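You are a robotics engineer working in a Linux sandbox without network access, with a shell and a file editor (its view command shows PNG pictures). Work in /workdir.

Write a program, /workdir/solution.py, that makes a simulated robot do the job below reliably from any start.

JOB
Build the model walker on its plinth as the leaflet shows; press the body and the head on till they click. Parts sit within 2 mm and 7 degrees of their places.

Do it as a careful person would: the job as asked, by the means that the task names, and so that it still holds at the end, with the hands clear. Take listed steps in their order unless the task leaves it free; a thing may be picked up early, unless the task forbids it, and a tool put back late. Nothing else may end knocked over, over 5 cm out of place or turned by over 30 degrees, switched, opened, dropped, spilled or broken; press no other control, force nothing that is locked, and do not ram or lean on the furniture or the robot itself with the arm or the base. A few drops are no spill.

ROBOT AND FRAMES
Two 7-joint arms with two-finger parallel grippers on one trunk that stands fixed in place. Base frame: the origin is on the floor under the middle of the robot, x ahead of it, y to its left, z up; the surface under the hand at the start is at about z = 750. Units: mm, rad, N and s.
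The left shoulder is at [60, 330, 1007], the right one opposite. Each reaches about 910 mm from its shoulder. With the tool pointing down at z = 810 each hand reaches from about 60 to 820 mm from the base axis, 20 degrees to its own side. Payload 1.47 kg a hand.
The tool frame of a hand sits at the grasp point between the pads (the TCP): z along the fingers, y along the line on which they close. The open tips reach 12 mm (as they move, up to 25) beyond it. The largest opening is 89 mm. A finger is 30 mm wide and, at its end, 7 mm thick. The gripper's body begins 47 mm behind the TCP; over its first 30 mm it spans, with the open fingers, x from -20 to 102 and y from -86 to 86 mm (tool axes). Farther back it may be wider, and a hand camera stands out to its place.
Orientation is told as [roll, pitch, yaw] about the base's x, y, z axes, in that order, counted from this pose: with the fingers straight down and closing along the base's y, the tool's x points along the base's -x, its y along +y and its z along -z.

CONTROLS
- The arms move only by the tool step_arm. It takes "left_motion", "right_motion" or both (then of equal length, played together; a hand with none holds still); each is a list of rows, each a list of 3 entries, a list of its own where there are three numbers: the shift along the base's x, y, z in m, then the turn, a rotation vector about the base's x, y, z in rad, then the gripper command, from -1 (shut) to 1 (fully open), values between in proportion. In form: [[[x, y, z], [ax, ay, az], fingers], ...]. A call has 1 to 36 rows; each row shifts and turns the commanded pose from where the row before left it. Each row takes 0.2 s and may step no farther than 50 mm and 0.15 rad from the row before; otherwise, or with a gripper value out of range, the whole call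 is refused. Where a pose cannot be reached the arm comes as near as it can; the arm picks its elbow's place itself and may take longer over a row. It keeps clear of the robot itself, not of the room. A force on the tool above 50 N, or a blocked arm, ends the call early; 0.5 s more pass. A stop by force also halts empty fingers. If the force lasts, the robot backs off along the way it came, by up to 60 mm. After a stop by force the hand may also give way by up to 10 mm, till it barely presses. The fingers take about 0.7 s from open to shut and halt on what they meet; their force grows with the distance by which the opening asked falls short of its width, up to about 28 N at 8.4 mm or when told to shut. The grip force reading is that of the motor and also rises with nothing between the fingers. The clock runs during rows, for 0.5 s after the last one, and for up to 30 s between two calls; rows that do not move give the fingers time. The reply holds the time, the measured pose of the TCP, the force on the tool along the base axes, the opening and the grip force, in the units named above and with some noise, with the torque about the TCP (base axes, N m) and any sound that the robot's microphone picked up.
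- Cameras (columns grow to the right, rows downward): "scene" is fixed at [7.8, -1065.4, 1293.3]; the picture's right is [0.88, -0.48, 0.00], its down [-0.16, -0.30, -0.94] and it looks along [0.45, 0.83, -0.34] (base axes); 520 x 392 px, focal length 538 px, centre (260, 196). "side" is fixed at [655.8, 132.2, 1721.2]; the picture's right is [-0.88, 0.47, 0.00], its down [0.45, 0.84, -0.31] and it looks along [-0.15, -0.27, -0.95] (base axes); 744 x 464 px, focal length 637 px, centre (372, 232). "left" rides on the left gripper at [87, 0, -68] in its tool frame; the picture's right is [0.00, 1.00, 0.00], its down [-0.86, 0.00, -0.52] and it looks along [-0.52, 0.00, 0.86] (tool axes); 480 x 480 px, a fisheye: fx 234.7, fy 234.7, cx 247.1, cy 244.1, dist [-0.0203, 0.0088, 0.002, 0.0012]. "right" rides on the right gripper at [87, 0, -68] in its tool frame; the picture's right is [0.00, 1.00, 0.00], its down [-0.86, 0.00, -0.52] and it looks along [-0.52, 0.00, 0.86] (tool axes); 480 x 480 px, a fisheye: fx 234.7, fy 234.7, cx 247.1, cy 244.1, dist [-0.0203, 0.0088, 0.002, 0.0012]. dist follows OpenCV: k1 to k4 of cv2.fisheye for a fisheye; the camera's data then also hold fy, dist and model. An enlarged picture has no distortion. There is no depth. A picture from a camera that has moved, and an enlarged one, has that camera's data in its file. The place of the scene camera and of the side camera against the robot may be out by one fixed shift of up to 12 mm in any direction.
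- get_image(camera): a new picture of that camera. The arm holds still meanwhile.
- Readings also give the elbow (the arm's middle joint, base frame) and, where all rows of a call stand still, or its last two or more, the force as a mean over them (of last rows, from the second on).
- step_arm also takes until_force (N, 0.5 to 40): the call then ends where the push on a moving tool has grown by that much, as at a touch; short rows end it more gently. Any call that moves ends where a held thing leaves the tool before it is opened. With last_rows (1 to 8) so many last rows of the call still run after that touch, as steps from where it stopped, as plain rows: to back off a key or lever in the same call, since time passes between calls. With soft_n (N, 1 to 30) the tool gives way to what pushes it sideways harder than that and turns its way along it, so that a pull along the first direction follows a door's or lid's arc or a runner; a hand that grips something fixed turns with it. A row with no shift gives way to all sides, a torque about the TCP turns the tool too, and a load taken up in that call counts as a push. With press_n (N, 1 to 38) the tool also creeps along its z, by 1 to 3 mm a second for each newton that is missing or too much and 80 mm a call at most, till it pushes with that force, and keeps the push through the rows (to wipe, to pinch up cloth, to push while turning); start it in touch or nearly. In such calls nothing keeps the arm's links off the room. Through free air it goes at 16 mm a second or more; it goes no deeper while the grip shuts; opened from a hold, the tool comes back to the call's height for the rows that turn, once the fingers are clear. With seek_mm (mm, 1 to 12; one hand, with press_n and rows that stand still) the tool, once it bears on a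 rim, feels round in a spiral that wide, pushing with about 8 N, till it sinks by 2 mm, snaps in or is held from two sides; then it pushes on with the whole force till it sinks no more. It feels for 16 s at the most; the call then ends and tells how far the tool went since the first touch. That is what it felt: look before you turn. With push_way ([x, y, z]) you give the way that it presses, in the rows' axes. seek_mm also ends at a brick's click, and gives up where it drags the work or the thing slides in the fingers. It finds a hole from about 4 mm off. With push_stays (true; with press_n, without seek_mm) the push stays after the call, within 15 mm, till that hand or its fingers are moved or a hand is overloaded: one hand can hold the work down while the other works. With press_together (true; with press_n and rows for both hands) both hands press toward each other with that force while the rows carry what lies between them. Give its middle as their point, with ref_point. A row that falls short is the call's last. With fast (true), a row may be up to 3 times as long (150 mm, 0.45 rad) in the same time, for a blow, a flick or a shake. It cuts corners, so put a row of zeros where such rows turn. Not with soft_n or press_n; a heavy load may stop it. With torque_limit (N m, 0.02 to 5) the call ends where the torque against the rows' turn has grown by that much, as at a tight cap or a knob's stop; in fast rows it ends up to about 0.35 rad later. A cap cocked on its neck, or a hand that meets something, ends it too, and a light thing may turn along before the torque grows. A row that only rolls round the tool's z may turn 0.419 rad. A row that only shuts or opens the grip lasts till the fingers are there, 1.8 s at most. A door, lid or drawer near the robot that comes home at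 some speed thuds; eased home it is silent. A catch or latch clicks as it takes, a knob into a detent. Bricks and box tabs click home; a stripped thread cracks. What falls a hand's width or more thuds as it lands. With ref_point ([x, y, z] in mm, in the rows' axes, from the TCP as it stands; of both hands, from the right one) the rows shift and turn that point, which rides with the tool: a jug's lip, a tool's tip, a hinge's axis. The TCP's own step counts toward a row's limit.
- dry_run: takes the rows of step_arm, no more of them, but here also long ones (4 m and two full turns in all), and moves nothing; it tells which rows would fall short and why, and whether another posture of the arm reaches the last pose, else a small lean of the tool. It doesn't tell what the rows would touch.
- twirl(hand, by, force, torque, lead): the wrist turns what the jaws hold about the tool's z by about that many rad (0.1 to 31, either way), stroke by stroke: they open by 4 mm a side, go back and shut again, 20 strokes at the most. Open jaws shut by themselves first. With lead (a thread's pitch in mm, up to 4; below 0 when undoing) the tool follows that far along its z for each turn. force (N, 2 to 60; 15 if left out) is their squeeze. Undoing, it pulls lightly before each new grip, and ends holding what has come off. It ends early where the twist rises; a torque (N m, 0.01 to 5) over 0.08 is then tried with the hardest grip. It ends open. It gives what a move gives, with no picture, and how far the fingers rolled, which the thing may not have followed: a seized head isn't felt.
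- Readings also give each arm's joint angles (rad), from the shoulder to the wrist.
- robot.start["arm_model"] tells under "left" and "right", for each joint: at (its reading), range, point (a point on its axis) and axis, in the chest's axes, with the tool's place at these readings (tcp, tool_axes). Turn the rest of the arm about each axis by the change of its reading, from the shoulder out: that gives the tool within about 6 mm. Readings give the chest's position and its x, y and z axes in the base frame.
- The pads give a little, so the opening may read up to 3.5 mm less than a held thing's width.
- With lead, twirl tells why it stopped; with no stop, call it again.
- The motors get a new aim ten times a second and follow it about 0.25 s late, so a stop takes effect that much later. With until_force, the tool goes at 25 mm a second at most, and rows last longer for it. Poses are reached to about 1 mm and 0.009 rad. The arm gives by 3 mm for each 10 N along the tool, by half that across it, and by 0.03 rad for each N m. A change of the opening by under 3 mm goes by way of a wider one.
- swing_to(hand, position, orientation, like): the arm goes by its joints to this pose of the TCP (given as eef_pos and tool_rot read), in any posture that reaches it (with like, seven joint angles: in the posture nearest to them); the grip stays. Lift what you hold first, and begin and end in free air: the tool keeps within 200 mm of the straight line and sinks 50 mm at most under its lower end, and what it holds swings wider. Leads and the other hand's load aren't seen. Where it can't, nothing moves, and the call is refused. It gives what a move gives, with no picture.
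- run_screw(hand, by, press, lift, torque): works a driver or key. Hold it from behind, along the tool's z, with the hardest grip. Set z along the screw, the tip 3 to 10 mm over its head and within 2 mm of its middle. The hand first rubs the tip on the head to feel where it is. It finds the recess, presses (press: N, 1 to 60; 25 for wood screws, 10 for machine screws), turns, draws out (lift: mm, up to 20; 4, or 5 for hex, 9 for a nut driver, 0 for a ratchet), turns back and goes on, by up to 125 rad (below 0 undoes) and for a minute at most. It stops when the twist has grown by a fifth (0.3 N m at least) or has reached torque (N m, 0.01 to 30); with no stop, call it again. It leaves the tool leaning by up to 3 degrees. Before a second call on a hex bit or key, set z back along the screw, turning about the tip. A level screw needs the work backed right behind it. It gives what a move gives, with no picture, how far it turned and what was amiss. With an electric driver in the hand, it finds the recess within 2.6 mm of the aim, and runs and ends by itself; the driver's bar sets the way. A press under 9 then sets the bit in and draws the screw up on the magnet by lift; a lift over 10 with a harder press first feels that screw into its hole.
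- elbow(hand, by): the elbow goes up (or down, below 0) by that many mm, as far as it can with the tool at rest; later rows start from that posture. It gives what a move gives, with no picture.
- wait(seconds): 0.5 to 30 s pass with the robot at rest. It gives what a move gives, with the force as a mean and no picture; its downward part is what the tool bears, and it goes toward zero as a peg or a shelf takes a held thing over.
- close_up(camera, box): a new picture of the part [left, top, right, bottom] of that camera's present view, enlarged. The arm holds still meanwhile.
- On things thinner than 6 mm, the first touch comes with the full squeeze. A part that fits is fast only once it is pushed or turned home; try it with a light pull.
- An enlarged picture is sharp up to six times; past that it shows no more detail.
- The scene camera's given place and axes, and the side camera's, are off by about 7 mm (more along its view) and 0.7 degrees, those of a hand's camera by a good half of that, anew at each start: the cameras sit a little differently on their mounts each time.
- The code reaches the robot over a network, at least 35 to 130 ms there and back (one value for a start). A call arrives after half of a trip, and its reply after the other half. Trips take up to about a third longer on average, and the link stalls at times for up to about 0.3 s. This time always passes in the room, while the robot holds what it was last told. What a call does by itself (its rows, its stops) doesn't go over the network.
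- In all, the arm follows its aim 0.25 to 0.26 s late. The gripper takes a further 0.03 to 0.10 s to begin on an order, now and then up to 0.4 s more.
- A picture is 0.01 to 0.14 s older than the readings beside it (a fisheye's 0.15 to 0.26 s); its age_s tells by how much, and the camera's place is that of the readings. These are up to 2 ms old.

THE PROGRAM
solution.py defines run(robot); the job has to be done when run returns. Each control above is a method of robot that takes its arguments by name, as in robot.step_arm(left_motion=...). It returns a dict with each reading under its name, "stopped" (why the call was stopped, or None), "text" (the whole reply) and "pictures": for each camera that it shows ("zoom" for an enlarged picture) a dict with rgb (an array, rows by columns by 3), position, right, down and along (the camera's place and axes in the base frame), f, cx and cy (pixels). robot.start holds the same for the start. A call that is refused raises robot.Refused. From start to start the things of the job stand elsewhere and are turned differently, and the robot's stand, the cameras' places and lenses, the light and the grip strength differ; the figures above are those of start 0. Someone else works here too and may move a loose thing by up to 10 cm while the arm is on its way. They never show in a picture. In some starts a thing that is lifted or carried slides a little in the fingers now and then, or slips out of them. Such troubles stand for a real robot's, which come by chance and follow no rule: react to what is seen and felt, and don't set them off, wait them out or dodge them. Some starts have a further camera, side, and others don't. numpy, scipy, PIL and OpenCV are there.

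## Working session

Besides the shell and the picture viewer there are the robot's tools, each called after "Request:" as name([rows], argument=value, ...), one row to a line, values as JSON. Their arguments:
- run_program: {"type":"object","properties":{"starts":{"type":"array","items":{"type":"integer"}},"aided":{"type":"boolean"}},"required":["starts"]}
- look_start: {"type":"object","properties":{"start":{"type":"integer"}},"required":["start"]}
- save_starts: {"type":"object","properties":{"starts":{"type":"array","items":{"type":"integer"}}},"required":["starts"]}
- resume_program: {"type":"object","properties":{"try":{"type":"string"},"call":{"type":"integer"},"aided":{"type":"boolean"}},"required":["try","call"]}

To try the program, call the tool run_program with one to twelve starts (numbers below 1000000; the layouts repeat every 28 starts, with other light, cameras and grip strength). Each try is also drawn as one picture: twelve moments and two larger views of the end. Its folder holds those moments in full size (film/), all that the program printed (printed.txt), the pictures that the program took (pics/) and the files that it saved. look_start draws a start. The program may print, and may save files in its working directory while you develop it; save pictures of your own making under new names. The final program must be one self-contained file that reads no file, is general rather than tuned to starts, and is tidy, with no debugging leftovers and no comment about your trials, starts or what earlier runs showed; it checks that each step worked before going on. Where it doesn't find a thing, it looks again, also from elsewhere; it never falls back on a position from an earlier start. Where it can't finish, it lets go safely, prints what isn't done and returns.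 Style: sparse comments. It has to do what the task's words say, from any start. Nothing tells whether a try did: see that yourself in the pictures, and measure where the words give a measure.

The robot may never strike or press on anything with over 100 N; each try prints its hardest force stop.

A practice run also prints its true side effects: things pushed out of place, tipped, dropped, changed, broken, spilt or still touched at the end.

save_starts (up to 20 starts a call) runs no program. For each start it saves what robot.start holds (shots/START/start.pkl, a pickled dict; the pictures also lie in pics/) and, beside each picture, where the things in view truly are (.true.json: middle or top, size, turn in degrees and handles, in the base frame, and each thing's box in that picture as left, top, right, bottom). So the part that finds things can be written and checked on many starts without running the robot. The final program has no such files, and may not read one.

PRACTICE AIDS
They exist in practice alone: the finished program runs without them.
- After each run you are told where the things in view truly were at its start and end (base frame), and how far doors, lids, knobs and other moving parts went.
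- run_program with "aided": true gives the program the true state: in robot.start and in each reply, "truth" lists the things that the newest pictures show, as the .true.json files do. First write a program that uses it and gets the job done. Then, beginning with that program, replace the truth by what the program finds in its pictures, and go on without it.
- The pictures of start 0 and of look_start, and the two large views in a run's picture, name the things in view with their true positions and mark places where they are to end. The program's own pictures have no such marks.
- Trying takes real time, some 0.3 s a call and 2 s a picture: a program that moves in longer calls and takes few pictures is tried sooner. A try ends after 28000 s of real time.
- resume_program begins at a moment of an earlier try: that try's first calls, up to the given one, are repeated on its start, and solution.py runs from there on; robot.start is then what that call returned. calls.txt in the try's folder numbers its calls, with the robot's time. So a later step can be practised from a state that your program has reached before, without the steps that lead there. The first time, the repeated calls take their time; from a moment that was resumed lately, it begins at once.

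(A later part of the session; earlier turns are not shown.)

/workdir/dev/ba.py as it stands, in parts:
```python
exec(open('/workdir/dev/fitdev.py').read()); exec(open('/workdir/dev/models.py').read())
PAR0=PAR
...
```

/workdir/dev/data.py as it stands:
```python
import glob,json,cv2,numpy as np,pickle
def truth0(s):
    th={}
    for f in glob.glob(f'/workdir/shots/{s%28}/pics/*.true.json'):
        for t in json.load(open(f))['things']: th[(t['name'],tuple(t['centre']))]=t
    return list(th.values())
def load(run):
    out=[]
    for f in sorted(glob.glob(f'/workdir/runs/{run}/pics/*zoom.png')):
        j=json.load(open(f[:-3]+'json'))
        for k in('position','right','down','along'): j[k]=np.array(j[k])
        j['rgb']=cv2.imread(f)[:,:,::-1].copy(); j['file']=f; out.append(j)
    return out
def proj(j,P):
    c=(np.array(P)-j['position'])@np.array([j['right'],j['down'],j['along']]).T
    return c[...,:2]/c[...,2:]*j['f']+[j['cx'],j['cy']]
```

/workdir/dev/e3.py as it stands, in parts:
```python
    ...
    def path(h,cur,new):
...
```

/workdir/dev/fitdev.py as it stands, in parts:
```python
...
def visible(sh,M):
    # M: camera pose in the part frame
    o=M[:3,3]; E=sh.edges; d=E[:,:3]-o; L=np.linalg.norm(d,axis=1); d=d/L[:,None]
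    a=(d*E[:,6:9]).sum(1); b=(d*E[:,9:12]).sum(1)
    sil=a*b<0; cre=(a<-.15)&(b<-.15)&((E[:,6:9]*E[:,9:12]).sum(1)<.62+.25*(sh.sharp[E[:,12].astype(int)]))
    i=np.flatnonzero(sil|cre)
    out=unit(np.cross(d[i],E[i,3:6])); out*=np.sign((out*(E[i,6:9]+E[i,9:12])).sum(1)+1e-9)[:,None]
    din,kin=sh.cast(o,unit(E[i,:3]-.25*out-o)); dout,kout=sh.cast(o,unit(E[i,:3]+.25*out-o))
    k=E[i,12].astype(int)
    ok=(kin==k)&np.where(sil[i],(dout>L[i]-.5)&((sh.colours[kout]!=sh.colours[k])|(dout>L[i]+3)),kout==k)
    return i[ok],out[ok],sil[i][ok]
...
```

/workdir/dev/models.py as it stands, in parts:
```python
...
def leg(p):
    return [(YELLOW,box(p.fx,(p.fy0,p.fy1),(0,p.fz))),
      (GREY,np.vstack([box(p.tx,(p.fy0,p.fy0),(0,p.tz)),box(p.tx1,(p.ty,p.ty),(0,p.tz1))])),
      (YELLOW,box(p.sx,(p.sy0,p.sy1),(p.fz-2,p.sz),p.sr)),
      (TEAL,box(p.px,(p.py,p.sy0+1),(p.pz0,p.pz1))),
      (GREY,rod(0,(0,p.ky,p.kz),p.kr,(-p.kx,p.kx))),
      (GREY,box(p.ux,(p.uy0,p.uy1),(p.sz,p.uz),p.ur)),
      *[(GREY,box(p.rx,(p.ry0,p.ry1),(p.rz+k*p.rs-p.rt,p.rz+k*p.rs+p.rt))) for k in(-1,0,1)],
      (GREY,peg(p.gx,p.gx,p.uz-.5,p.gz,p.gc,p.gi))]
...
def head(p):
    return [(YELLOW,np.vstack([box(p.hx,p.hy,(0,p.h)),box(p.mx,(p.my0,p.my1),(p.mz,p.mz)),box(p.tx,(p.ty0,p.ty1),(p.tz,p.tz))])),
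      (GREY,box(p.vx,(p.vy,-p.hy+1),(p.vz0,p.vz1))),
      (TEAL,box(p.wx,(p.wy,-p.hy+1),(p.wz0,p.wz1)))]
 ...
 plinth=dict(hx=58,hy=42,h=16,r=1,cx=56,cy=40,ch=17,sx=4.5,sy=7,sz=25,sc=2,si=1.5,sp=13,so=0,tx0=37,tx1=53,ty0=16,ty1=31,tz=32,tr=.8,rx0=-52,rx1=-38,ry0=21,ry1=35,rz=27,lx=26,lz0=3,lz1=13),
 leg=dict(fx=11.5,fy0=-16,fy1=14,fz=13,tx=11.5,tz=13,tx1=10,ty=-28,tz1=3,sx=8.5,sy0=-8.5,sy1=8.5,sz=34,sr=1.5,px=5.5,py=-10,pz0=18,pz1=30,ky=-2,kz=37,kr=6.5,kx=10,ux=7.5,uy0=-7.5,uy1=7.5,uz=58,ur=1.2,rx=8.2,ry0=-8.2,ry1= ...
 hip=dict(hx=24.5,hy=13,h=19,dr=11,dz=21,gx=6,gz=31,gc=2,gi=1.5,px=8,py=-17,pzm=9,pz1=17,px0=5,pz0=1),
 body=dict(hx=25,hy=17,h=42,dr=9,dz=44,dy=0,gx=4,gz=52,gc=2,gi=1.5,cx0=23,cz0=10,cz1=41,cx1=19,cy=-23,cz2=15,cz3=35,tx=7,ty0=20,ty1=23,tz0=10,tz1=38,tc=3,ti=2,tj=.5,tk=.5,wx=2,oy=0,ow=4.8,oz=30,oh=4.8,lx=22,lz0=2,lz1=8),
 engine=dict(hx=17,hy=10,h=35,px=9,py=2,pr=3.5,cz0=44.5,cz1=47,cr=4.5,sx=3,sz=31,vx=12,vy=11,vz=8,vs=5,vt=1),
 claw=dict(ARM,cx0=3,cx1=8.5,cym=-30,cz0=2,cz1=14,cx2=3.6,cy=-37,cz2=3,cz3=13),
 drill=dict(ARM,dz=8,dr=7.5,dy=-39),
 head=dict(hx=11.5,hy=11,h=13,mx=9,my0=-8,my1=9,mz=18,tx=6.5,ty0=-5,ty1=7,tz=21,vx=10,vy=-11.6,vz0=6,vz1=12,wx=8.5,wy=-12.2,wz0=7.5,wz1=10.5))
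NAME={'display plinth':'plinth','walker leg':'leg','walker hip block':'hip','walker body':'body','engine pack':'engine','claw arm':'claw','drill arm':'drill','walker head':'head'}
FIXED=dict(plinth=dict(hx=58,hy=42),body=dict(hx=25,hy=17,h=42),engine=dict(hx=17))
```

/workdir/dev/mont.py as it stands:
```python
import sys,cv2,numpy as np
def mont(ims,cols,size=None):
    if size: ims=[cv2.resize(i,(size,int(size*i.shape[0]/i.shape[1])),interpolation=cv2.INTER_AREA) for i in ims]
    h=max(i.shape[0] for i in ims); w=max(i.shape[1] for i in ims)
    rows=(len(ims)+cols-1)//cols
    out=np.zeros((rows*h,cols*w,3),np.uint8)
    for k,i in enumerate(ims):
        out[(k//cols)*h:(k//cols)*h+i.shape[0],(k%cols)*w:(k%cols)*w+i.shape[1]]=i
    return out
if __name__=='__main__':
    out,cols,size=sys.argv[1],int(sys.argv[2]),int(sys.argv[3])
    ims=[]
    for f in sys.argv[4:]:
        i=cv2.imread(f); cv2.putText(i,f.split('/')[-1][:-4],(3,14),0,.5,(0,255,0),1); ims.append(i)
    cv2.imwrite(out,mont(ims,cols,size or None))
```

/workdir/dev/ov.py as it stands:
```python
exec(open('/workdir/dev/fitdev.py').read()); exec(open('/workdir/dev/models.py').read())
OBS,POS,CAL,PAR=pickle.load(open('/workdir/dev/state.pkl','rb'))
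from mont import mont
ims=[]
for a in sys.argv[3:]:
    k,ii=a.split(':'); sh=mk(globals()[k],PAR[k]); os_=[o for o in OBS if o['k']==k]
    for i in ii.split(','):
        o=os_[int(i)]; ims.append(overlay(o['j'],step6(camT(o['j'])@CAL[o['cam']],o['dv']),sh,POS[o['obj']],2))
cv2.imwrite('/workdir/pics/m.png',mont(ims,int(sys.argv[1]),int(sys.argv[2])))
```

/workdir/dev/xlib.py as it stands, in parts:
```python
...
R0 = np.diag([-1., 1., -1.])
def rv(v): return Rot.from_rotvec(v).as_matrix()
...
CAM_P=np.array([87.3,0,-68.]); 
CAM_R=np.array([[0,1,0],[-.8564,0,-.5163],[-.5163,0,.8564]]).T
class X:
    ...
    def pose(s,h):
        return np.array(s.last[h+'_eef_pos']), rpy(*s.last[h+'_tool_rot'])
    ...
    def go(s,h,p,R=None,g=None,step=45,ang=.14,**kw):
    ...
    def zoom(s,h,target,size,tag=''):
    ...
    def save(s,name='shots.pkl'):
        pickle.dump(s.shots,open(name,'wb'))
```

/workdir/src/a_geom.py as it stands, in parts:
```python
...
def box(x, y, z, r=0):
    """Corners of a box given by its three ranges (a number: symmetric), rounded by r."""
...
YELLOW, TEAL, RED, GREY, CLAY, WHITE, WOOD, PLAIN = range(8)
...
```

View /workdir/pics/m.png

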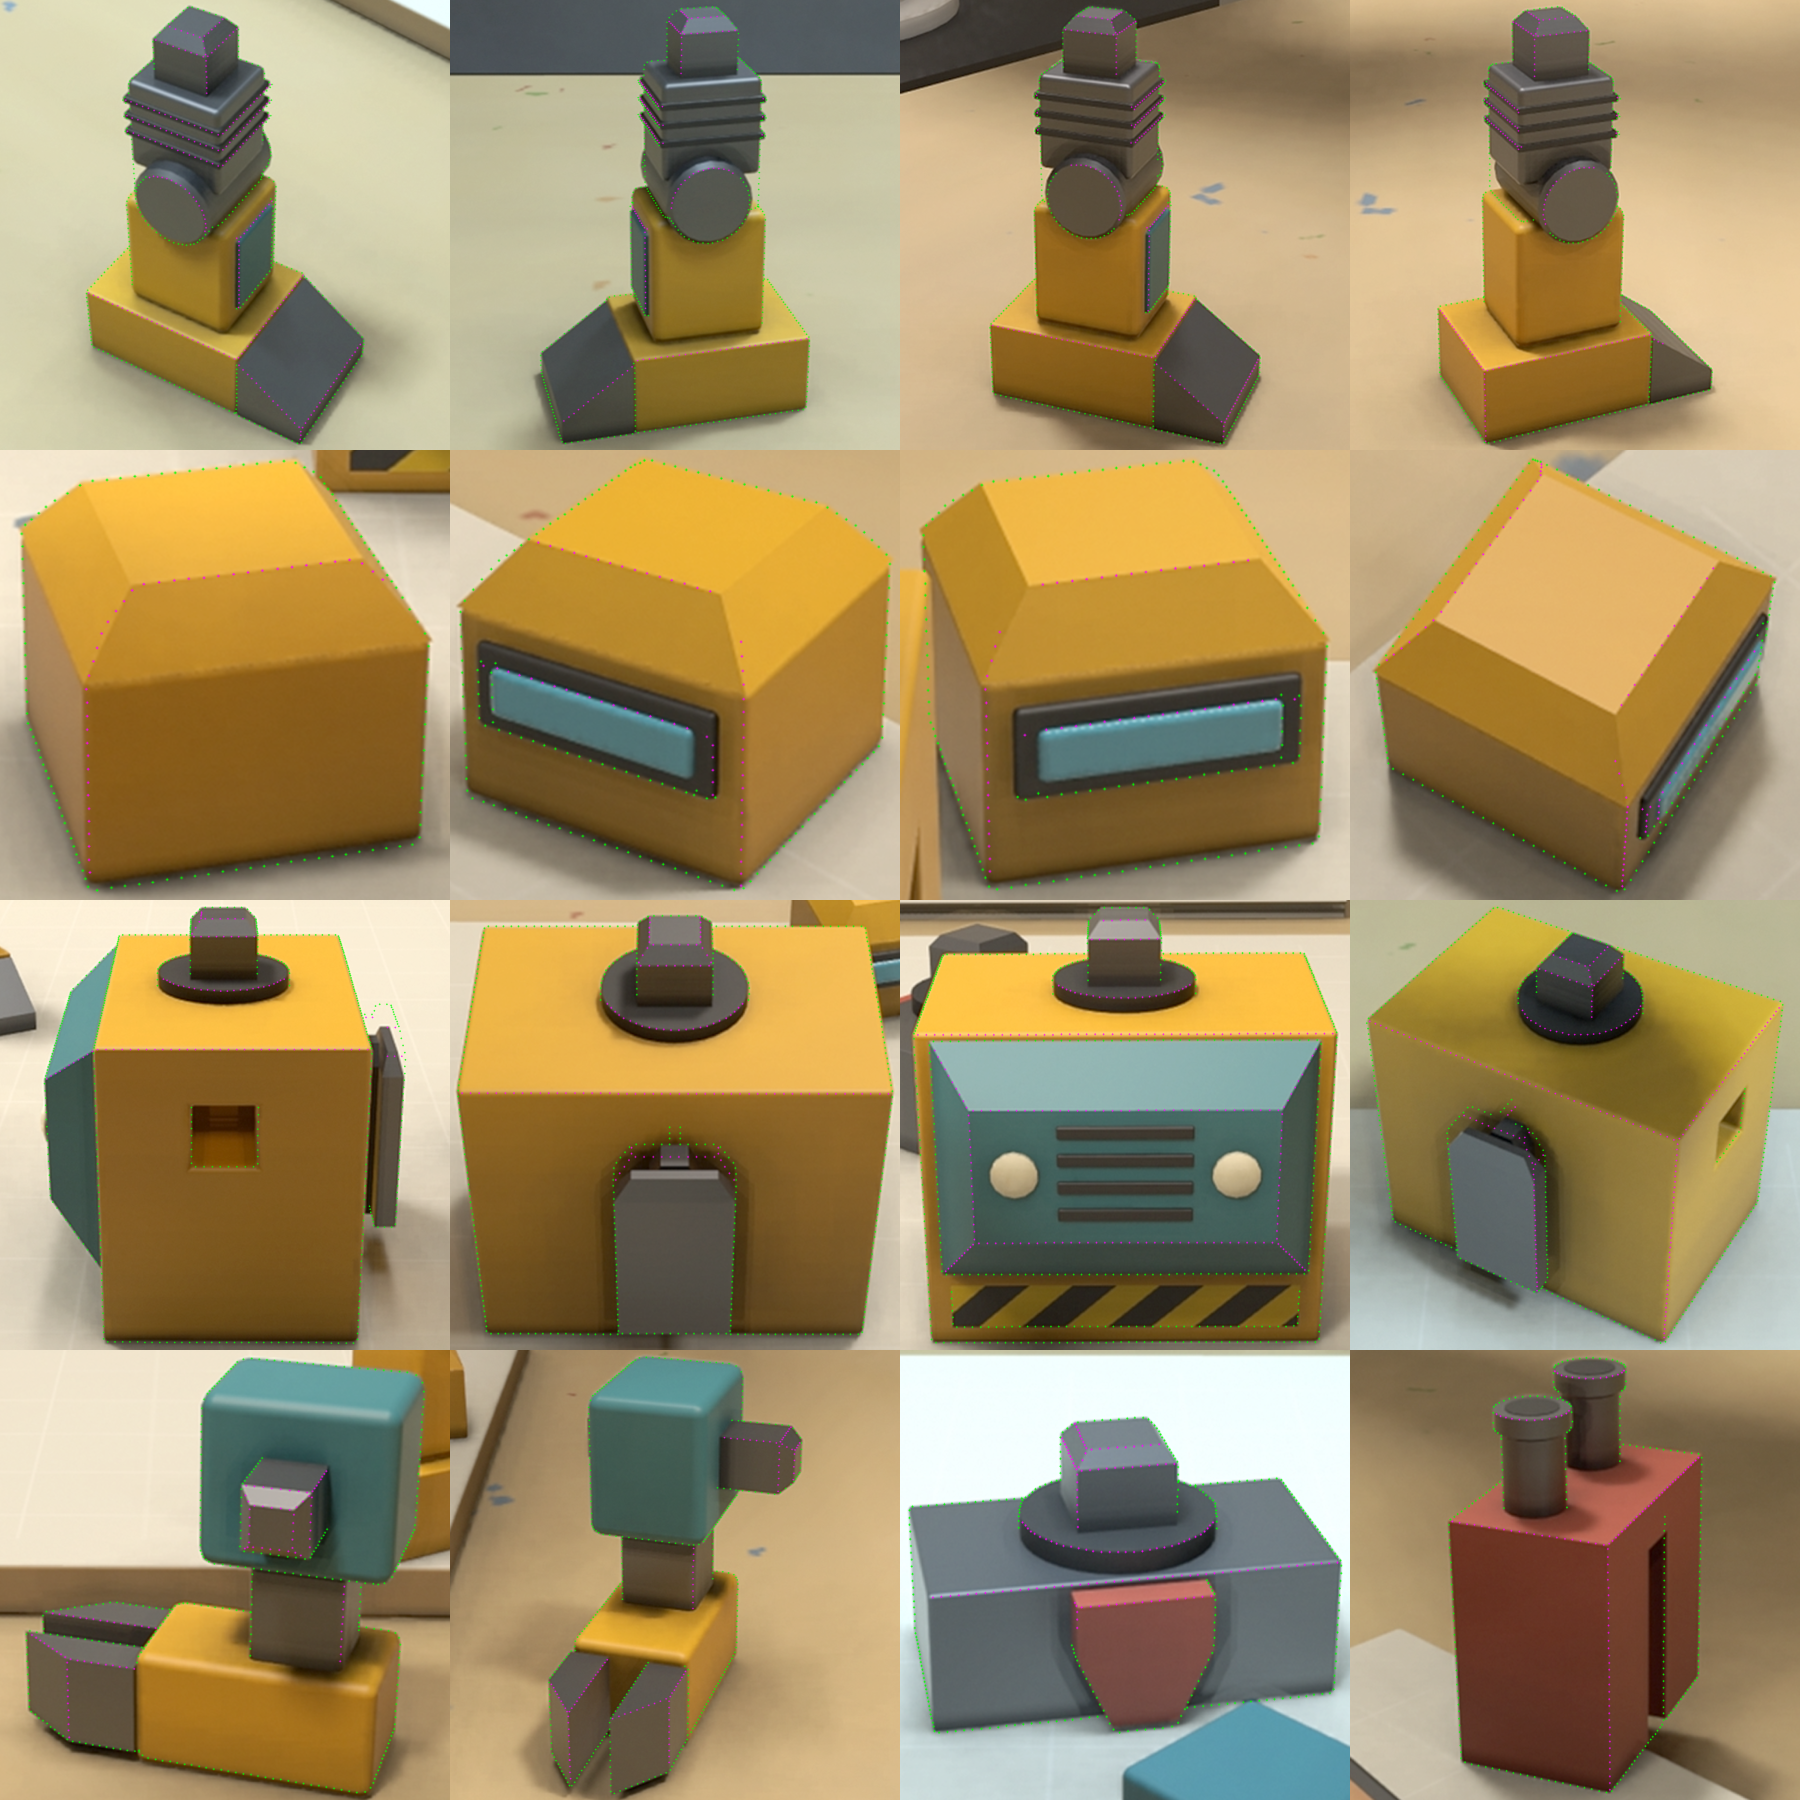

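```bash
cd /workdir/dev; python3 - <<'EOF'
s=open('models.py').read()
a=s.index("    return [(YELLOW,np.vstack([box(p.hx,p.hy,(0,p.h)),box(p.mx"); b=s.index("      (GREY,box(p.vx,(p.vy,-p.hy+1)")
s=s[:a]+"    return [(YELLOW,box(p.hx,p.hy,(0,p.h))),(YELLOW,np.vstack([box(p.mx,p.my1,(p.h,p.h)),box(p.tx,(p.ty0,p.ty1),(p.tz,p.tz))])),\n"+s[b:]
s=s.replace("head=dict(hx=11.5,hy=11,h=13,mx=9,my0=-8,my1=9,mz=18,tx=6.5,ty0=-5,ty1=7,tz=21,vx=10,vy=-11.6,vz0=6,vz1=12,wx=8.5,wy=-12.2,wz0=7.5,wz1=10.5)","head=dict(hx=11.5,hy=11,h=15,mx=12,my1=11.5,tx=8,ty0=-8,ty1=8,tz=21,vx=10,vy=-11.8,vz0=6.5,vz1=13,wx=8.5,wy=-12.2,wz0=8,wz1=11.5)")
s=s.replace("(p.uy0,p.uy1),(p.sz,p.uz),p.ur)","(p.uy0,p.uy1),(p.uz0,p.uz),p.ur)").replace("ux=7.5,uy0","uz0=41,ux=7.5,uy0").replace("tz0=10,tz1=38,tc=3","tz0=8,tz1=35,tc=3").replace("wx=2,oy=0","wx=2,oy=-1")
s=s.replace("sx=8.5,sy0=-8.5,sy1=8.5,sz=34","sx=8.5,sy0=-10,sy1=9,sz=36").replace("(p.fz-2,p.sz),p.sr","(p.fz-1,p.sz),p.sr").replace("sx=3,sz=31","sx=3,sz=29")
s=s.replace("engine=dict(hx=17))","engine=dict(hx=17),hip=dict(hx=24.5,hy=13))")
open('models.py','w').write(s)
s=open('fitdev.py').read()
s=s.replace("ok=(kin==k)&np.where(sil[i],(dout>L[i]-.5)&((sh.colours[kout]!=sh.colours[k])|(dout>L[i]+3)),kout==k)","ok=(kin==k)&np.where(sil[i],(dout>L[i]-.5)&((sh.colours[kout]!=sh.colours[k])|(dout>L[i]+2.5)),(kout==k)&(abs(din-L[i])<2))")
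open('fitdev.py','w').write(s)
EOF
python3 ba.py 6p,6p,6p,5p,4p,4p,4p,3p,3p,3p,3p,3p fs head.hx=11.5 head.hy=11 head.h=15 head.mx=12 head.my1=11.5 head.vz0=7 head.vz1=13 head.wz0=8.3 head.wz1=11.5 body.tz1=35 body.wx=2 engine.sz=29 engine.sx=3 leg.tz=14 | tail -26 | grep -v '^(1[27], (' ; python3 ov.py 4 400 head:0,3,4,5 body:9,11 engine:6,8
```

```text
3 {'plinth': 0.11, 'leg': 0.23, 'hip': 0.22, 'drill': 0.18, 'body': 0.24, 'engine': 0.14, 'claw': 0.17, 'head': 0.17}
(17, 'right') [-0.47 -0.82 -4.72] [-0.0062  0.0006 -0.0005] [ 0.011 -0.    -0.   ]
(17, 'left') [ 1.98  0.33 -9.28] [ 0.0033 -0.0004 -0.0075] [ 0.0051 -0.     -0.    ]
(12, 'right') [ 1.28 -5.92  0.23] [ 0.0055  0.0077 -0.0015] [-0.0025 -0.     -0.    ]
(12, 'left') [-4.66 -1.84 -6.32] [0.0103 0.0013 0.0088] [ 0.0019 -0.      0.    ]
plinth hx=58.00 hy=42.00 h=18.02 r=1.04 cx=55.13 cy=39.12 ch=18.14 sx=4.98 sy=8.00 sz=28.14 sc=1.98 si=1.46 sp=15.03 so=0.01 tx0=36.10 tx1=52.03 ty0=14.06 ty1=30.04 tz=32.20 tr=0.90 rx0=-52.05 rx1=-38.10 ry0=18.05 ry1=32.10 rz=28.22 lx=28.05 lz0=4.12 lz1=14.52
leg fx=11.47 fy0=-13.87 fy1=15.92 fz=13.76 tx=11.54 tz=13.42 tx1=11.57 ty=-26.22 tz1=3.95 sx=8.50 sy0=-10.02 sy1=8.96 sz=36.13 sr=1.34 px=5.40 py=-10.70 pz0=18.31 pz1=33.91 ky=-1.18 kz=38.94 kr=6.45 kx=9.99 uz0=42.24 ux=7.00 uy0=-8.03 uy1=8.02 uz=58.32 ur=0.92 rx=7.40 ry0=-8.69 ry1=8.38 rz=51.91 rs=2.96 rt=0.26 gx=4.52 gz=67.41 gc=1.97 gi=1.49
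hip hx=24.50 hy=13.00 h=17.84 dr=12.09 dz=21.05 gx=6.04 gz=31.12 gc=1.96 gi=1.49 px=8.06 py=-17.07 pzm=10.00 pz1=17.01 px0=3.68 pz0=0.10
body hx=25.00 hy=17.00 h=42.00 dr=9.05 dz=44.22 dy=-0.98 gx=4.53 gz=52.32 gc=1.98 gi=1.50 cx0=23.18 cz0=9.95 cz1=41.23 cx1=18.14 cy=-24.11 cz2=18.05 cz3=35.17 tx=7.07 ty0=20.79 ty1=23.79 tz0=7.98 tz1=34.18 tc=3.03 ti=2.02 tj=0.76 tk=0.80 wx=1.64 oy=-0.91 ow=4.16 oz=30.47 oh=4.33 lx=22.10 lz0=2.52 lz1=8.10
engine hx=17.00 hy=10.55 h=34.13 px=9.03 py=2.51 pr=3.90 cz0=44.71 cz1=47.17 cr=4.76 sx=3.35 sz=29.00 vx=11.99 vy=10.86 vz=8.32 vs=5.02 vt=1.29
claw sx=8.94 sy=11.97 sz0=28.61 sz1=50.54 sr=1.71 ux=5.73 uy0=-5.73 uy1=5.78 fx=8.96 fy0=-20.08 fy1=11.00 fz=15.31 fr=1.26 gx=4.01 gw=4.03 gl=20.08 gc=1.94 gi=1.52 gy=-0.01 gz=39.57 ly=10.06 lz0=40.66 lz1=46.66 cx0=3.00 cx1=9.03 cym=-29.15 cz0=1.30 cz1=13.38 cx2=3.01 cy=-37.21 cz2=1.34 cz3=13.40
drill sx=8.98 sy=11.96 sz0=28.66 sz1=50.60 sr=1.70 ux=5.61 uy0=-5.82 uy1=5.83 fx=9.05 fy0=-20.17 fy1=11.06 fz=15.41 fr=1.50 gx=4.01 gw=4.04 gl=20.14 gc=1.94 gi=1.54 gy=0.00 gz=39.65 ly=10.06 lz0=40.68 lz1=46.42 dz=7.39 dr=8.10 dy=-40.28
head hx=11.86 hy=11.42 h=16.21 mx=12.10 my1=11.62 tx=8.05 ty0=-8.01 ty1=8.07 tz=21.29 vx=9.91 vy=-12.20 vz0=7.37 vz1=12.66 wx=8.44 wy=-12.78 wz0=8.93 wz1=12.44
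view shift rms mm [0.328 0.283 0.11 ]
```

View /workdir/pics/m.png

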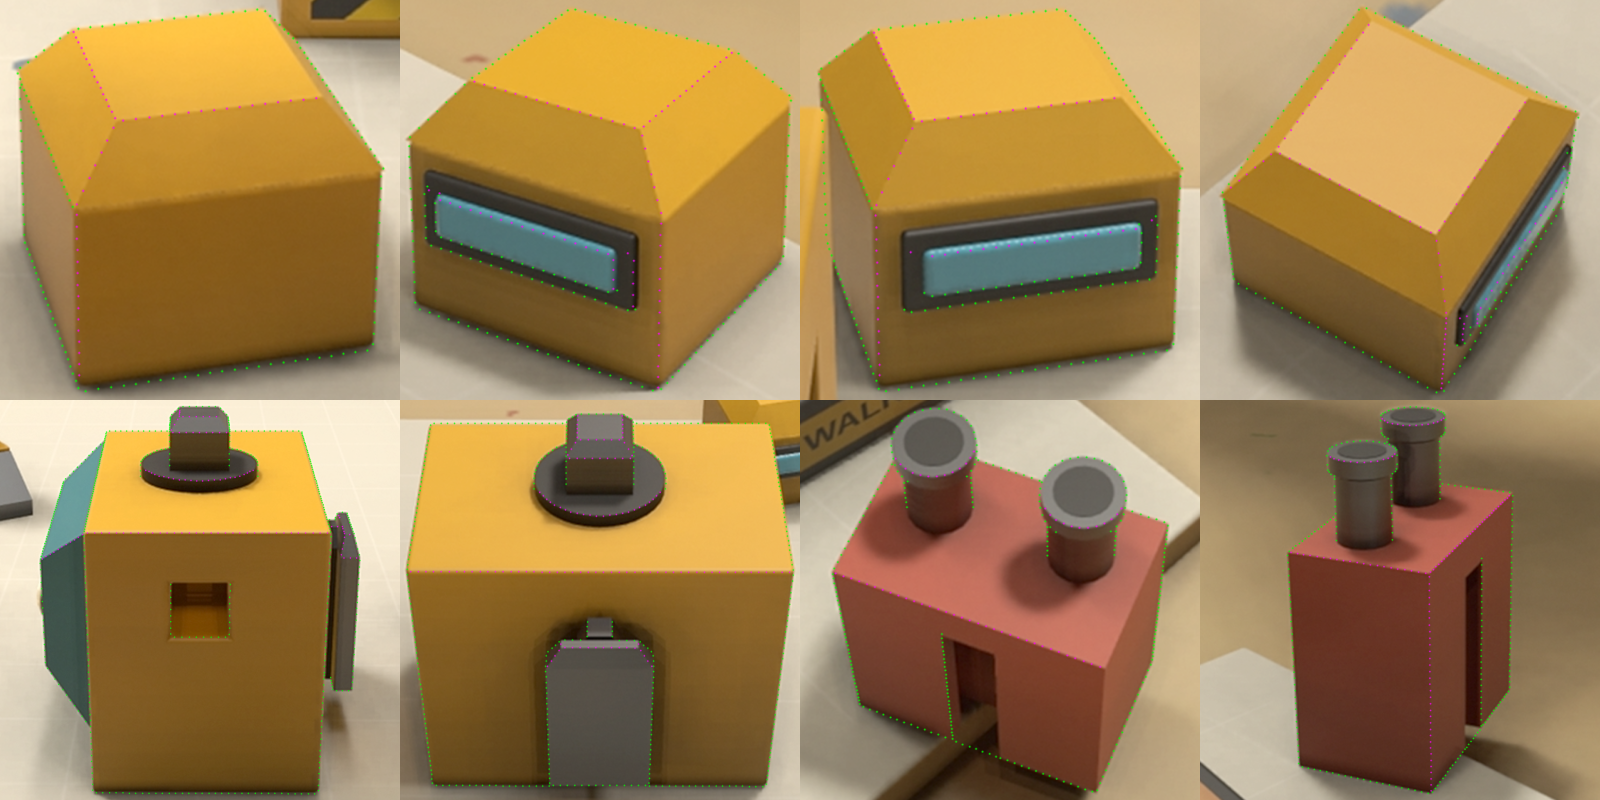

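```bash
cd /workdir
cd dev; cat > e4.py <<'EOF'
def run(robot):
    x=X(robot)
    def Rof(yaw,pit=0): return rv([0,0,yaw])@rv([0,-pit,0])@R0
    def swing(h,p,R):
        x.last=robot.swing_to(hand=h,position=list(map(float,p)),orientation=list(Rot.from_matrix(R@R0).as_euler('xyz')))
        print('swing',h,np.round(x.pose(h)[0]-p,1),x.last['stopped'],x.last[h+'_joint angles'],x.last['t'])
    def look(h,target,yaw,pit,D):
        R=Rof(yaw,pit); swing(h,np.array(target)-D*(R@CAM_R)[:,2]-R@CAM_P,R)
    def grip(h,w):
        x.grip[h]=w/44.5-1; x.last=robot.step_arm(**{h+'_motion':[[[0,0,0],[0,0,0],x.grip[h]]]}); print('grip',w,x.last[h+'_opening'],x.last[h+'_grip_force'])
    def Z(h,t,s,tag):
        z=x.zoom(h,t,s,tag); o='left' if h=='right' else 'right'; z['other']=x.pose(o); z['oo']=x.last[o+'_opening']; x.save()
    # gripper geometry
    swing('right',[520,-100,950],Rof(-np.pi/2))
    look('left',[520,-100,990],-np.pi/2+2*np.pi,1.0,330)
    Z('left',[520,-100,1030],330,'g_cam_side')
    for k,yaw in enumerate((-np.pi,-1.5*np.pi)):
        x.go('right',[520,-100,950],Rof(yaw+.01)); Z('left',[520,-100,1030],330,'g')
    for w in (89,70,50,35,20,0):
        grip('right',w); Z('left',[520,-100,970],150,'w')
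    x.go('right',[520,-100,950],Rof(-np.pi)); Z('left',[520,-100,970],150,'w')
    r=robot.wait(seconds=2); x.last=r; Z('left',[520,-100,970],150,'w')
    swing('left',[350,400,1050],Rof(1.5*np.pi))
    parts=[('right','leg',497,-32,30,True,40,45),('right','hip',626,-116,141,False,49,4),('right','body',557,-142,-90,False,50,15),('right','head',493.9,-107.8,104.2,False,24,4),('left','engine',520.8,275.6,112.5,False,34,12)]
    for h,name,px,py,yaw,alongy,w,tipz in parts:
        o='left' if h=='right' else 'right'; sg=1 if h=='right' else -1
        if name=='engine': swing('right',[350,-400,1050],Rof(-1.5*np.pi))
        if name=='leg': px,py=px-5*np.sin(np.radians(30)),py+5*np.cos(np.radians(30))
        yaw=np.radians(yaw+(0 if alongy else 90)); 
        R=Rof(yaw); zg=759+tipz+24
        swing(h,[px,py,930],R); grip(h,w+14)
        x.go(h,[px,py,zg+30],R); x.go(h,[px,py,zg],R,step=15); grip(h,0)
        x.go(h,[px,py,930],R)
        Z(h,np.array([px,py,930-24-tipz+20]),90,name+'_inhand')
        Rs=rv([sg*np.pi/2,0,0])@Rof(-np.pi/2*sg*2)
        swing(h,[480,-60*sg,1020],Rs); c=np.array([480,(-60+24+tipz)*sg,1020])
        look(o,c,1.5*np.pi*sg,1.03,200); Z(o,c,65,name+'_under')
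        look(o,c+[40,0,0],1.5*np.pi*sg+.0,0.6,200); Z(o,c,65,name+'_under2')
        swing(o,[350,400*sg,1050],Rof(1.5*np.pi*sg))
        swing(h,[px,py,930],R); x.go(h,[px,py,zg+15],R); x.go(h,[px,py,zg+.5],R,step=10); grip(h,w+14); x.go(h,[px,py,930],R)
EOF
cat xlib.py e4.py > ../solution.py
```

```text
(no output)
```

Request:
run_program(starts=[12])

```text
start 12: the program ran to its end; ended at 166 s after 115 calls; force stops 0; side effects: none; picture: runs/009_start12/film.png
truly, at the start (base frame, mm): display plinth middle [510.0, 192.0, 775.0], turned 171.0 degrees; walker leg middle [497.0, -32.0, 792.0], turned 30.0 degrees; walker leg middle [685.0, -27.0, 792.0], turned 37.0 degrees; walker hip block middle [626.0, -116.0, 774.0], turned 141.0 degrees; engine pack middle [520.0, 276.0, 782.0], turned 113.0 degrees; claw arm middle [434.0, 9.0, 775.0], turned 163.0 degrees; drill arm middle [471.0, -237.0, 775.0], turned -98.0 degrees; walker body middle [557.0, -142.0, 785.0], turned -90.0 degrees; walker head middle [494.0, -107.0, 769.0], turned 104.0 degrees; cream project board middle [607.0, 36.0, 754.0], turned -90.0 degrees
truly, at the end (base frame, mm): display plinth middle [510.0, 192.0, 775.0], turned 171.0 degrees; walker leg middle [497.0, -34.0, 792.0], turned 30.0 degrees; walker leg middle [685.0, -27.0, 792.0], turned 37.0 degrees; walker hip block middle [627.0, -116.0, 774.0], turned 141.0 degrees; engine pack middle [520.0, 275.0, 782.0], turned 112.0 degrees; claw arm middle [434.0, 9.0, 775.0], turned 163.0 degrees; drill arm middle [471.0, -237.0, 775.0], turned -98.0 degrees; walker body middle [557.0, -143.0, 785.0], turned -90.0 degrees; walker head middle [493.0, -108.0, 769.0], turned 104.0 degrees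; cream project board middle [607.0, 36.0, 754.0], turned -90.0 degrees
 [0.3, 0.1, 0.9] 64.3
swing right [ 0.  -0.1 -0.5] None [0.527, 0.096, -0.056, 2.039, 0.007, 1.005, 0.225] 115.7
grip 38 37.6 0.1
go right [ 493.9 -107.8  817. ] err [ 0.1 -1.2  0.4] [-0.002  0.001 -0.005] None [0.1, 0.3, -0.3] 37.6
go right [ 493.9 -107.8  787. ] err [0.4 0.8 1.1] [-0.003  0.001 -0.003] None [-0.3, 0.8, -0.2] 37.6
grip 0 24.1 22.3
go right [ 493.9 -107.8  930. ] err [-1.   0.5 -3.2] [ 0.003  0.001 -0.003] None [-0.9, -0.2, 0.6] 24.1
swing right [0.4 0.6 0. ] None [-0.065, 0.14, 0.133, 2.304, 1.611, 1.515, -0.874] 126.1
swing left [ 0.2 -0.9 -0.4] None [0.452, -0.12, -0.246, 2.187, 1.129, 1.147, 1.222] 128.1
swing left [ 0.  -0.5 -0.4] None [0.497, 0.024, -0.147, 1.784, 0.611, 1.18, 1.728] 129.6
swing left [-0.5  0.   0.3] None [-0.052, -0.635, -0.138, 2.358, -0.079, 1.412, 1.415] 131.3
swing right [-0.5  0.6  0.4] None [0.754, 0.098, -0.286, 2.039, 0.03, 1.007, 0.206] 133.9
go right [ 493.9 -107.8  802. ] err [ 1.6  0.4 -0.1] [ 0.001 -0.003 -0.003] None [1.3, -0.8, 0.7] 24.1
go right [ 493.9 -107.8  787.5] err [-0.4  0.1  0.4] [0.002 0.006 0.007] None [1.4, 0.4, 0.2] 24.1
grip 38 38.4 0.2
go right [ 493.9 -107.8  930. ] err [-0.9 -1.4 -1.6] [-0.001 -0.002 -0.003] None [-0.1, -0.5, -0.6] 38.4
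swing right [-0.4  0.5  0.2] None [-0.312, -0.625, 0.056, 2.356, 0.035, 1.41, 1.302] 140.5
swing left [ 0.1 -0.2 -0.3] None [0.084, 0.021, 0.035, 2.128, -0.003, 0.991, 0.517] 142.3
grip 48 48.0 0.1
go left [520.8 275.6 825. ] err [-0.9  0.   0.9] [0.003 0.003 0.002] None [0.2, -0.5, 0.0] 48.0
go left [520.8 275.6 795. ] err [0.  0.4 0.2] [-0.006  0.002 -0.007] None [-0.6, -0.7, 0.7] 48.0
grip 0 34.5 22.1
go left [520.8 275.6 930. ] err [-0.9 -1.5 -1.5] [-0.004  0.002  0.002] None [0.2, -0.3, -0.3] 34.5
swing left [ 0.4 -0.2  0.3] None [-0.141, 0.138, 0.211, 2.304, 1.604, 1.501, -0.869] 151.6
swing right [-0.2  0.1 -0.2] None [0.435, -0.129, -0.25, 2.192, 1.119, 1.162, 1.216] 153.8
swing right [ 0.2 -0.5  0.4] None [0.48, 0.016, -0.147, 1.792, 0.616, 1.19, 1.709] 156.0
swing right [1.  0.9 0.1] None [-0.047, -0.63, -0.136, 2.356, -0.082, 1.408, 1.426] 158.4
swing left [ 0.4 -0.1  0.8] None [0.084, 0.019, 0.033, 2.128, 0.002, 0.993, 0.506] 161.2
go left [520.8 275.6 810. ] err [ 0.1  0.1 -1. ] [0.002 0.001 0.006] None [0.5, -1.2, -0.4] 34.1
go left [520.8 275.6 795.5] err [-0.1  0.2 -0.5] [ 0.001  0.003 -0.005] None [0.6, 0.7, -0.1] 34.1
grip 48 48.2 0.1
go left [520.8 275.6 930. ] err [-1.5  0.   0.9] [ 0.002 -0.004  0.006] None [0.1, -0.7, -0.3] 48.2
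```

```bash
cd /workdir; cut -c1-130 runs/009_start12/printed.txt | head -42; python3 - <<'EOF'
import sys,pickle,cv2; sys.path.insert(0,'dev')
from mont import mont
S=pickle.load(open('runs/009_start12/shots.pkl','rb'))
ims=[]
for i,z in enumerate(S):
    im=z['rgb'][::-1,::-1,::-1]; im=(255*(im/255.)**.7).astype('uint8').copy(); cv2.putText(im,f"{i} {z['tag']} {z['oo']}",(3,20),0,.7,(0,255,0),2); ims.append(im)
cv2.imwrite('pics/m.png',mont(ims,7,270))
EOF
```

```text
swing right [ 0.1 -0.4  0.2] None [0.642, 0.166, -0.192, 1.89, 0.035, 1.089, -1.131] 2.3
swing left [ 0.2 -0.2 -0. ] None [0.185, 0.012, -0.15, 2.08, 1.077, 1.272, 1.14] 7.1
go right [ 520 -100  950] err [ 0.  -0.4  0.3] [ 0.001  0.    -0.004] None [0.5, -0.3, 0.0] 88.7
go right [ 520 -100  950] err [ 0.  -0.4 -0.2] [ 0.    -0.004  0.006] None [-0.1, -0.2, 0.2] 88.7
grip 89 88.7 0.0
grip 70 70.2 0.1
grip 50 50.1 0.1
grip 35 34.7 0.0
grip 20 20.0 0.1
grip 0 0.0 18.8
go right [ 520 -100  950] err [-0.2 -0.4 -0.2] [-0.005 -0.002  0.004] None [0.2, -0.4, 0.8] 0.0
swing left [-0.7  0.  -0.2] None [-0.59, -0.649, 0.253, 2.353, 0.161, 1.426, 1.162] 27.8
swing right [-0.2 -0.5 -0.2] None [1.702, 0.656, -1.351, 1.826, 0.681, 1.236, 2.766] 31.1
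grip 54 54.4 0.1
go right [494.5 -27.7 858. ] err [-0.9 -0.  -0.4] [-0.002 -0.001 -0.002] None [-0.6, 0.0, 0.4] 54.2
go right [494.5 -27.7 828. ] err [ 1.4  0.5 -0.6] [-0.002 -0.001 -0.002] None [0.6, 0.0, -0.1] 54.5
grip 0 16.0 21.7
go right [494.5 -27.7 930. ] err [-1.   0.7  1.1] [ 0.006 -0.002 -0.001] None [0.0, 0.6, -0.4] 16.0
swing right [-0.1 -0.3 -0.5] None [2.667, -0.161, -2.585, 2.306, 1.576, 1.456, -0.876] 42.0
swing left [ 0.5 -0.1  0.2] None [0.278, -0.136, -0.187, 2.194, 1.087, 1.244, 1.19] 43.8
swing left [-0.2 -0.1  0.4] None [0.332, -0.014, -0.066, 1.819, 0.618, 1.236, 1.656] 45.3
swing left [ 0.8 -0.4  0.7] None [-0.309, -0.625, 0.054, 2.354, 0.035, 1.407, 1.302] 47.6
swing right [ 0.6 -0.  -0.3] None [1.723, 1.087, -1.655, 1.773, 1.079, 1.555, 2.548] 52.3
go right [494.5 -27.7 843. ] err [-0.9  1.4  0.7] [ 0.003 -0.002 -0.002] None [-0.2, 0.3, -0.2] 16.0
go right [494.5 -27.7 828.5] err [ 0.3 -0.9  0.1] [ 0.003 -0.002 -0.002] None [0.6, -0.7, -0.3] 16.0
grip 54 53.9 0.0
go right [494.5 -27.7 930. ] err [-0.3  0.4  0.5] [0.002 0.001 0.   ] None [0.8, 0.2, 0.3] 53.9
swing right [ 0.2  0.2 -0.1] None [1.11, 0.789, -1.108, 1.445, 0.709, 1.344, -0.929] 61.4
grip 63 63.2 0.1
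go right [ 626 -116  817] err [-0.6 -0.2 -1.4] [0.003 0.    0.   ] None [0.3, -1.2, 0.2] 63.2
go right [ 626 -116  787] err [-0.3  0.4  1.4] [0.003 0.    0.   ] None [0.0, 0.4, 0.3] 63.2
grip 0 48.7 21.6
go right [ 626 -116  930] err [ 0.5 -0.6 -1.2] [-0.001  0.003 -0.004] None [0.1, 0.2, -1.8] 48.7
swing right [-0.5 -0.1  0. ] None [0.271, 0.136, -0.215, 2.309, 1.635, 1.555, -0.871] 69.7
swing left [-0.1  0.   0.6] None [0.466, -0.124, -0.26, 2.187, 1.122, 1.147, 1.223] 72.5
swing left [ 0.2 -0.5  0.1] None [0.51, 0.03, -0.162, 1.777, 0.614, 1.189, 1.723] 74.0
swing left [ 0.8 -0.7  0. ] None [-0.047, -0.625, -0.138, 2.351, -0.08, 1.414, 1.426] 76.5
swing right [ 0.2  0.2 -0.2] None [1.115, 0.789, -1.114, 1.452, 0.712, 1.339, -0.93] 78.6
go right [ 626 -116  802] err [-0.1 -0.9  1.4] [ 0.002 -0.002 -0.001] None [-0.3, 0.9, 0.4] 48.7
go right [ 626.  -116.   787.5] err [0.9 0.6 0.9] [ 0.002 -0.002 -0.001] None [-0.9, 0.3, 3.1] 48.7
grip 63 63.3 0.0
go right [ 626 -116  930] err [ 1.4 -0.2 -0.2] [-0.001  0.003 -0.002] None [-0.1, 0.1, -0.7] 63.3
```

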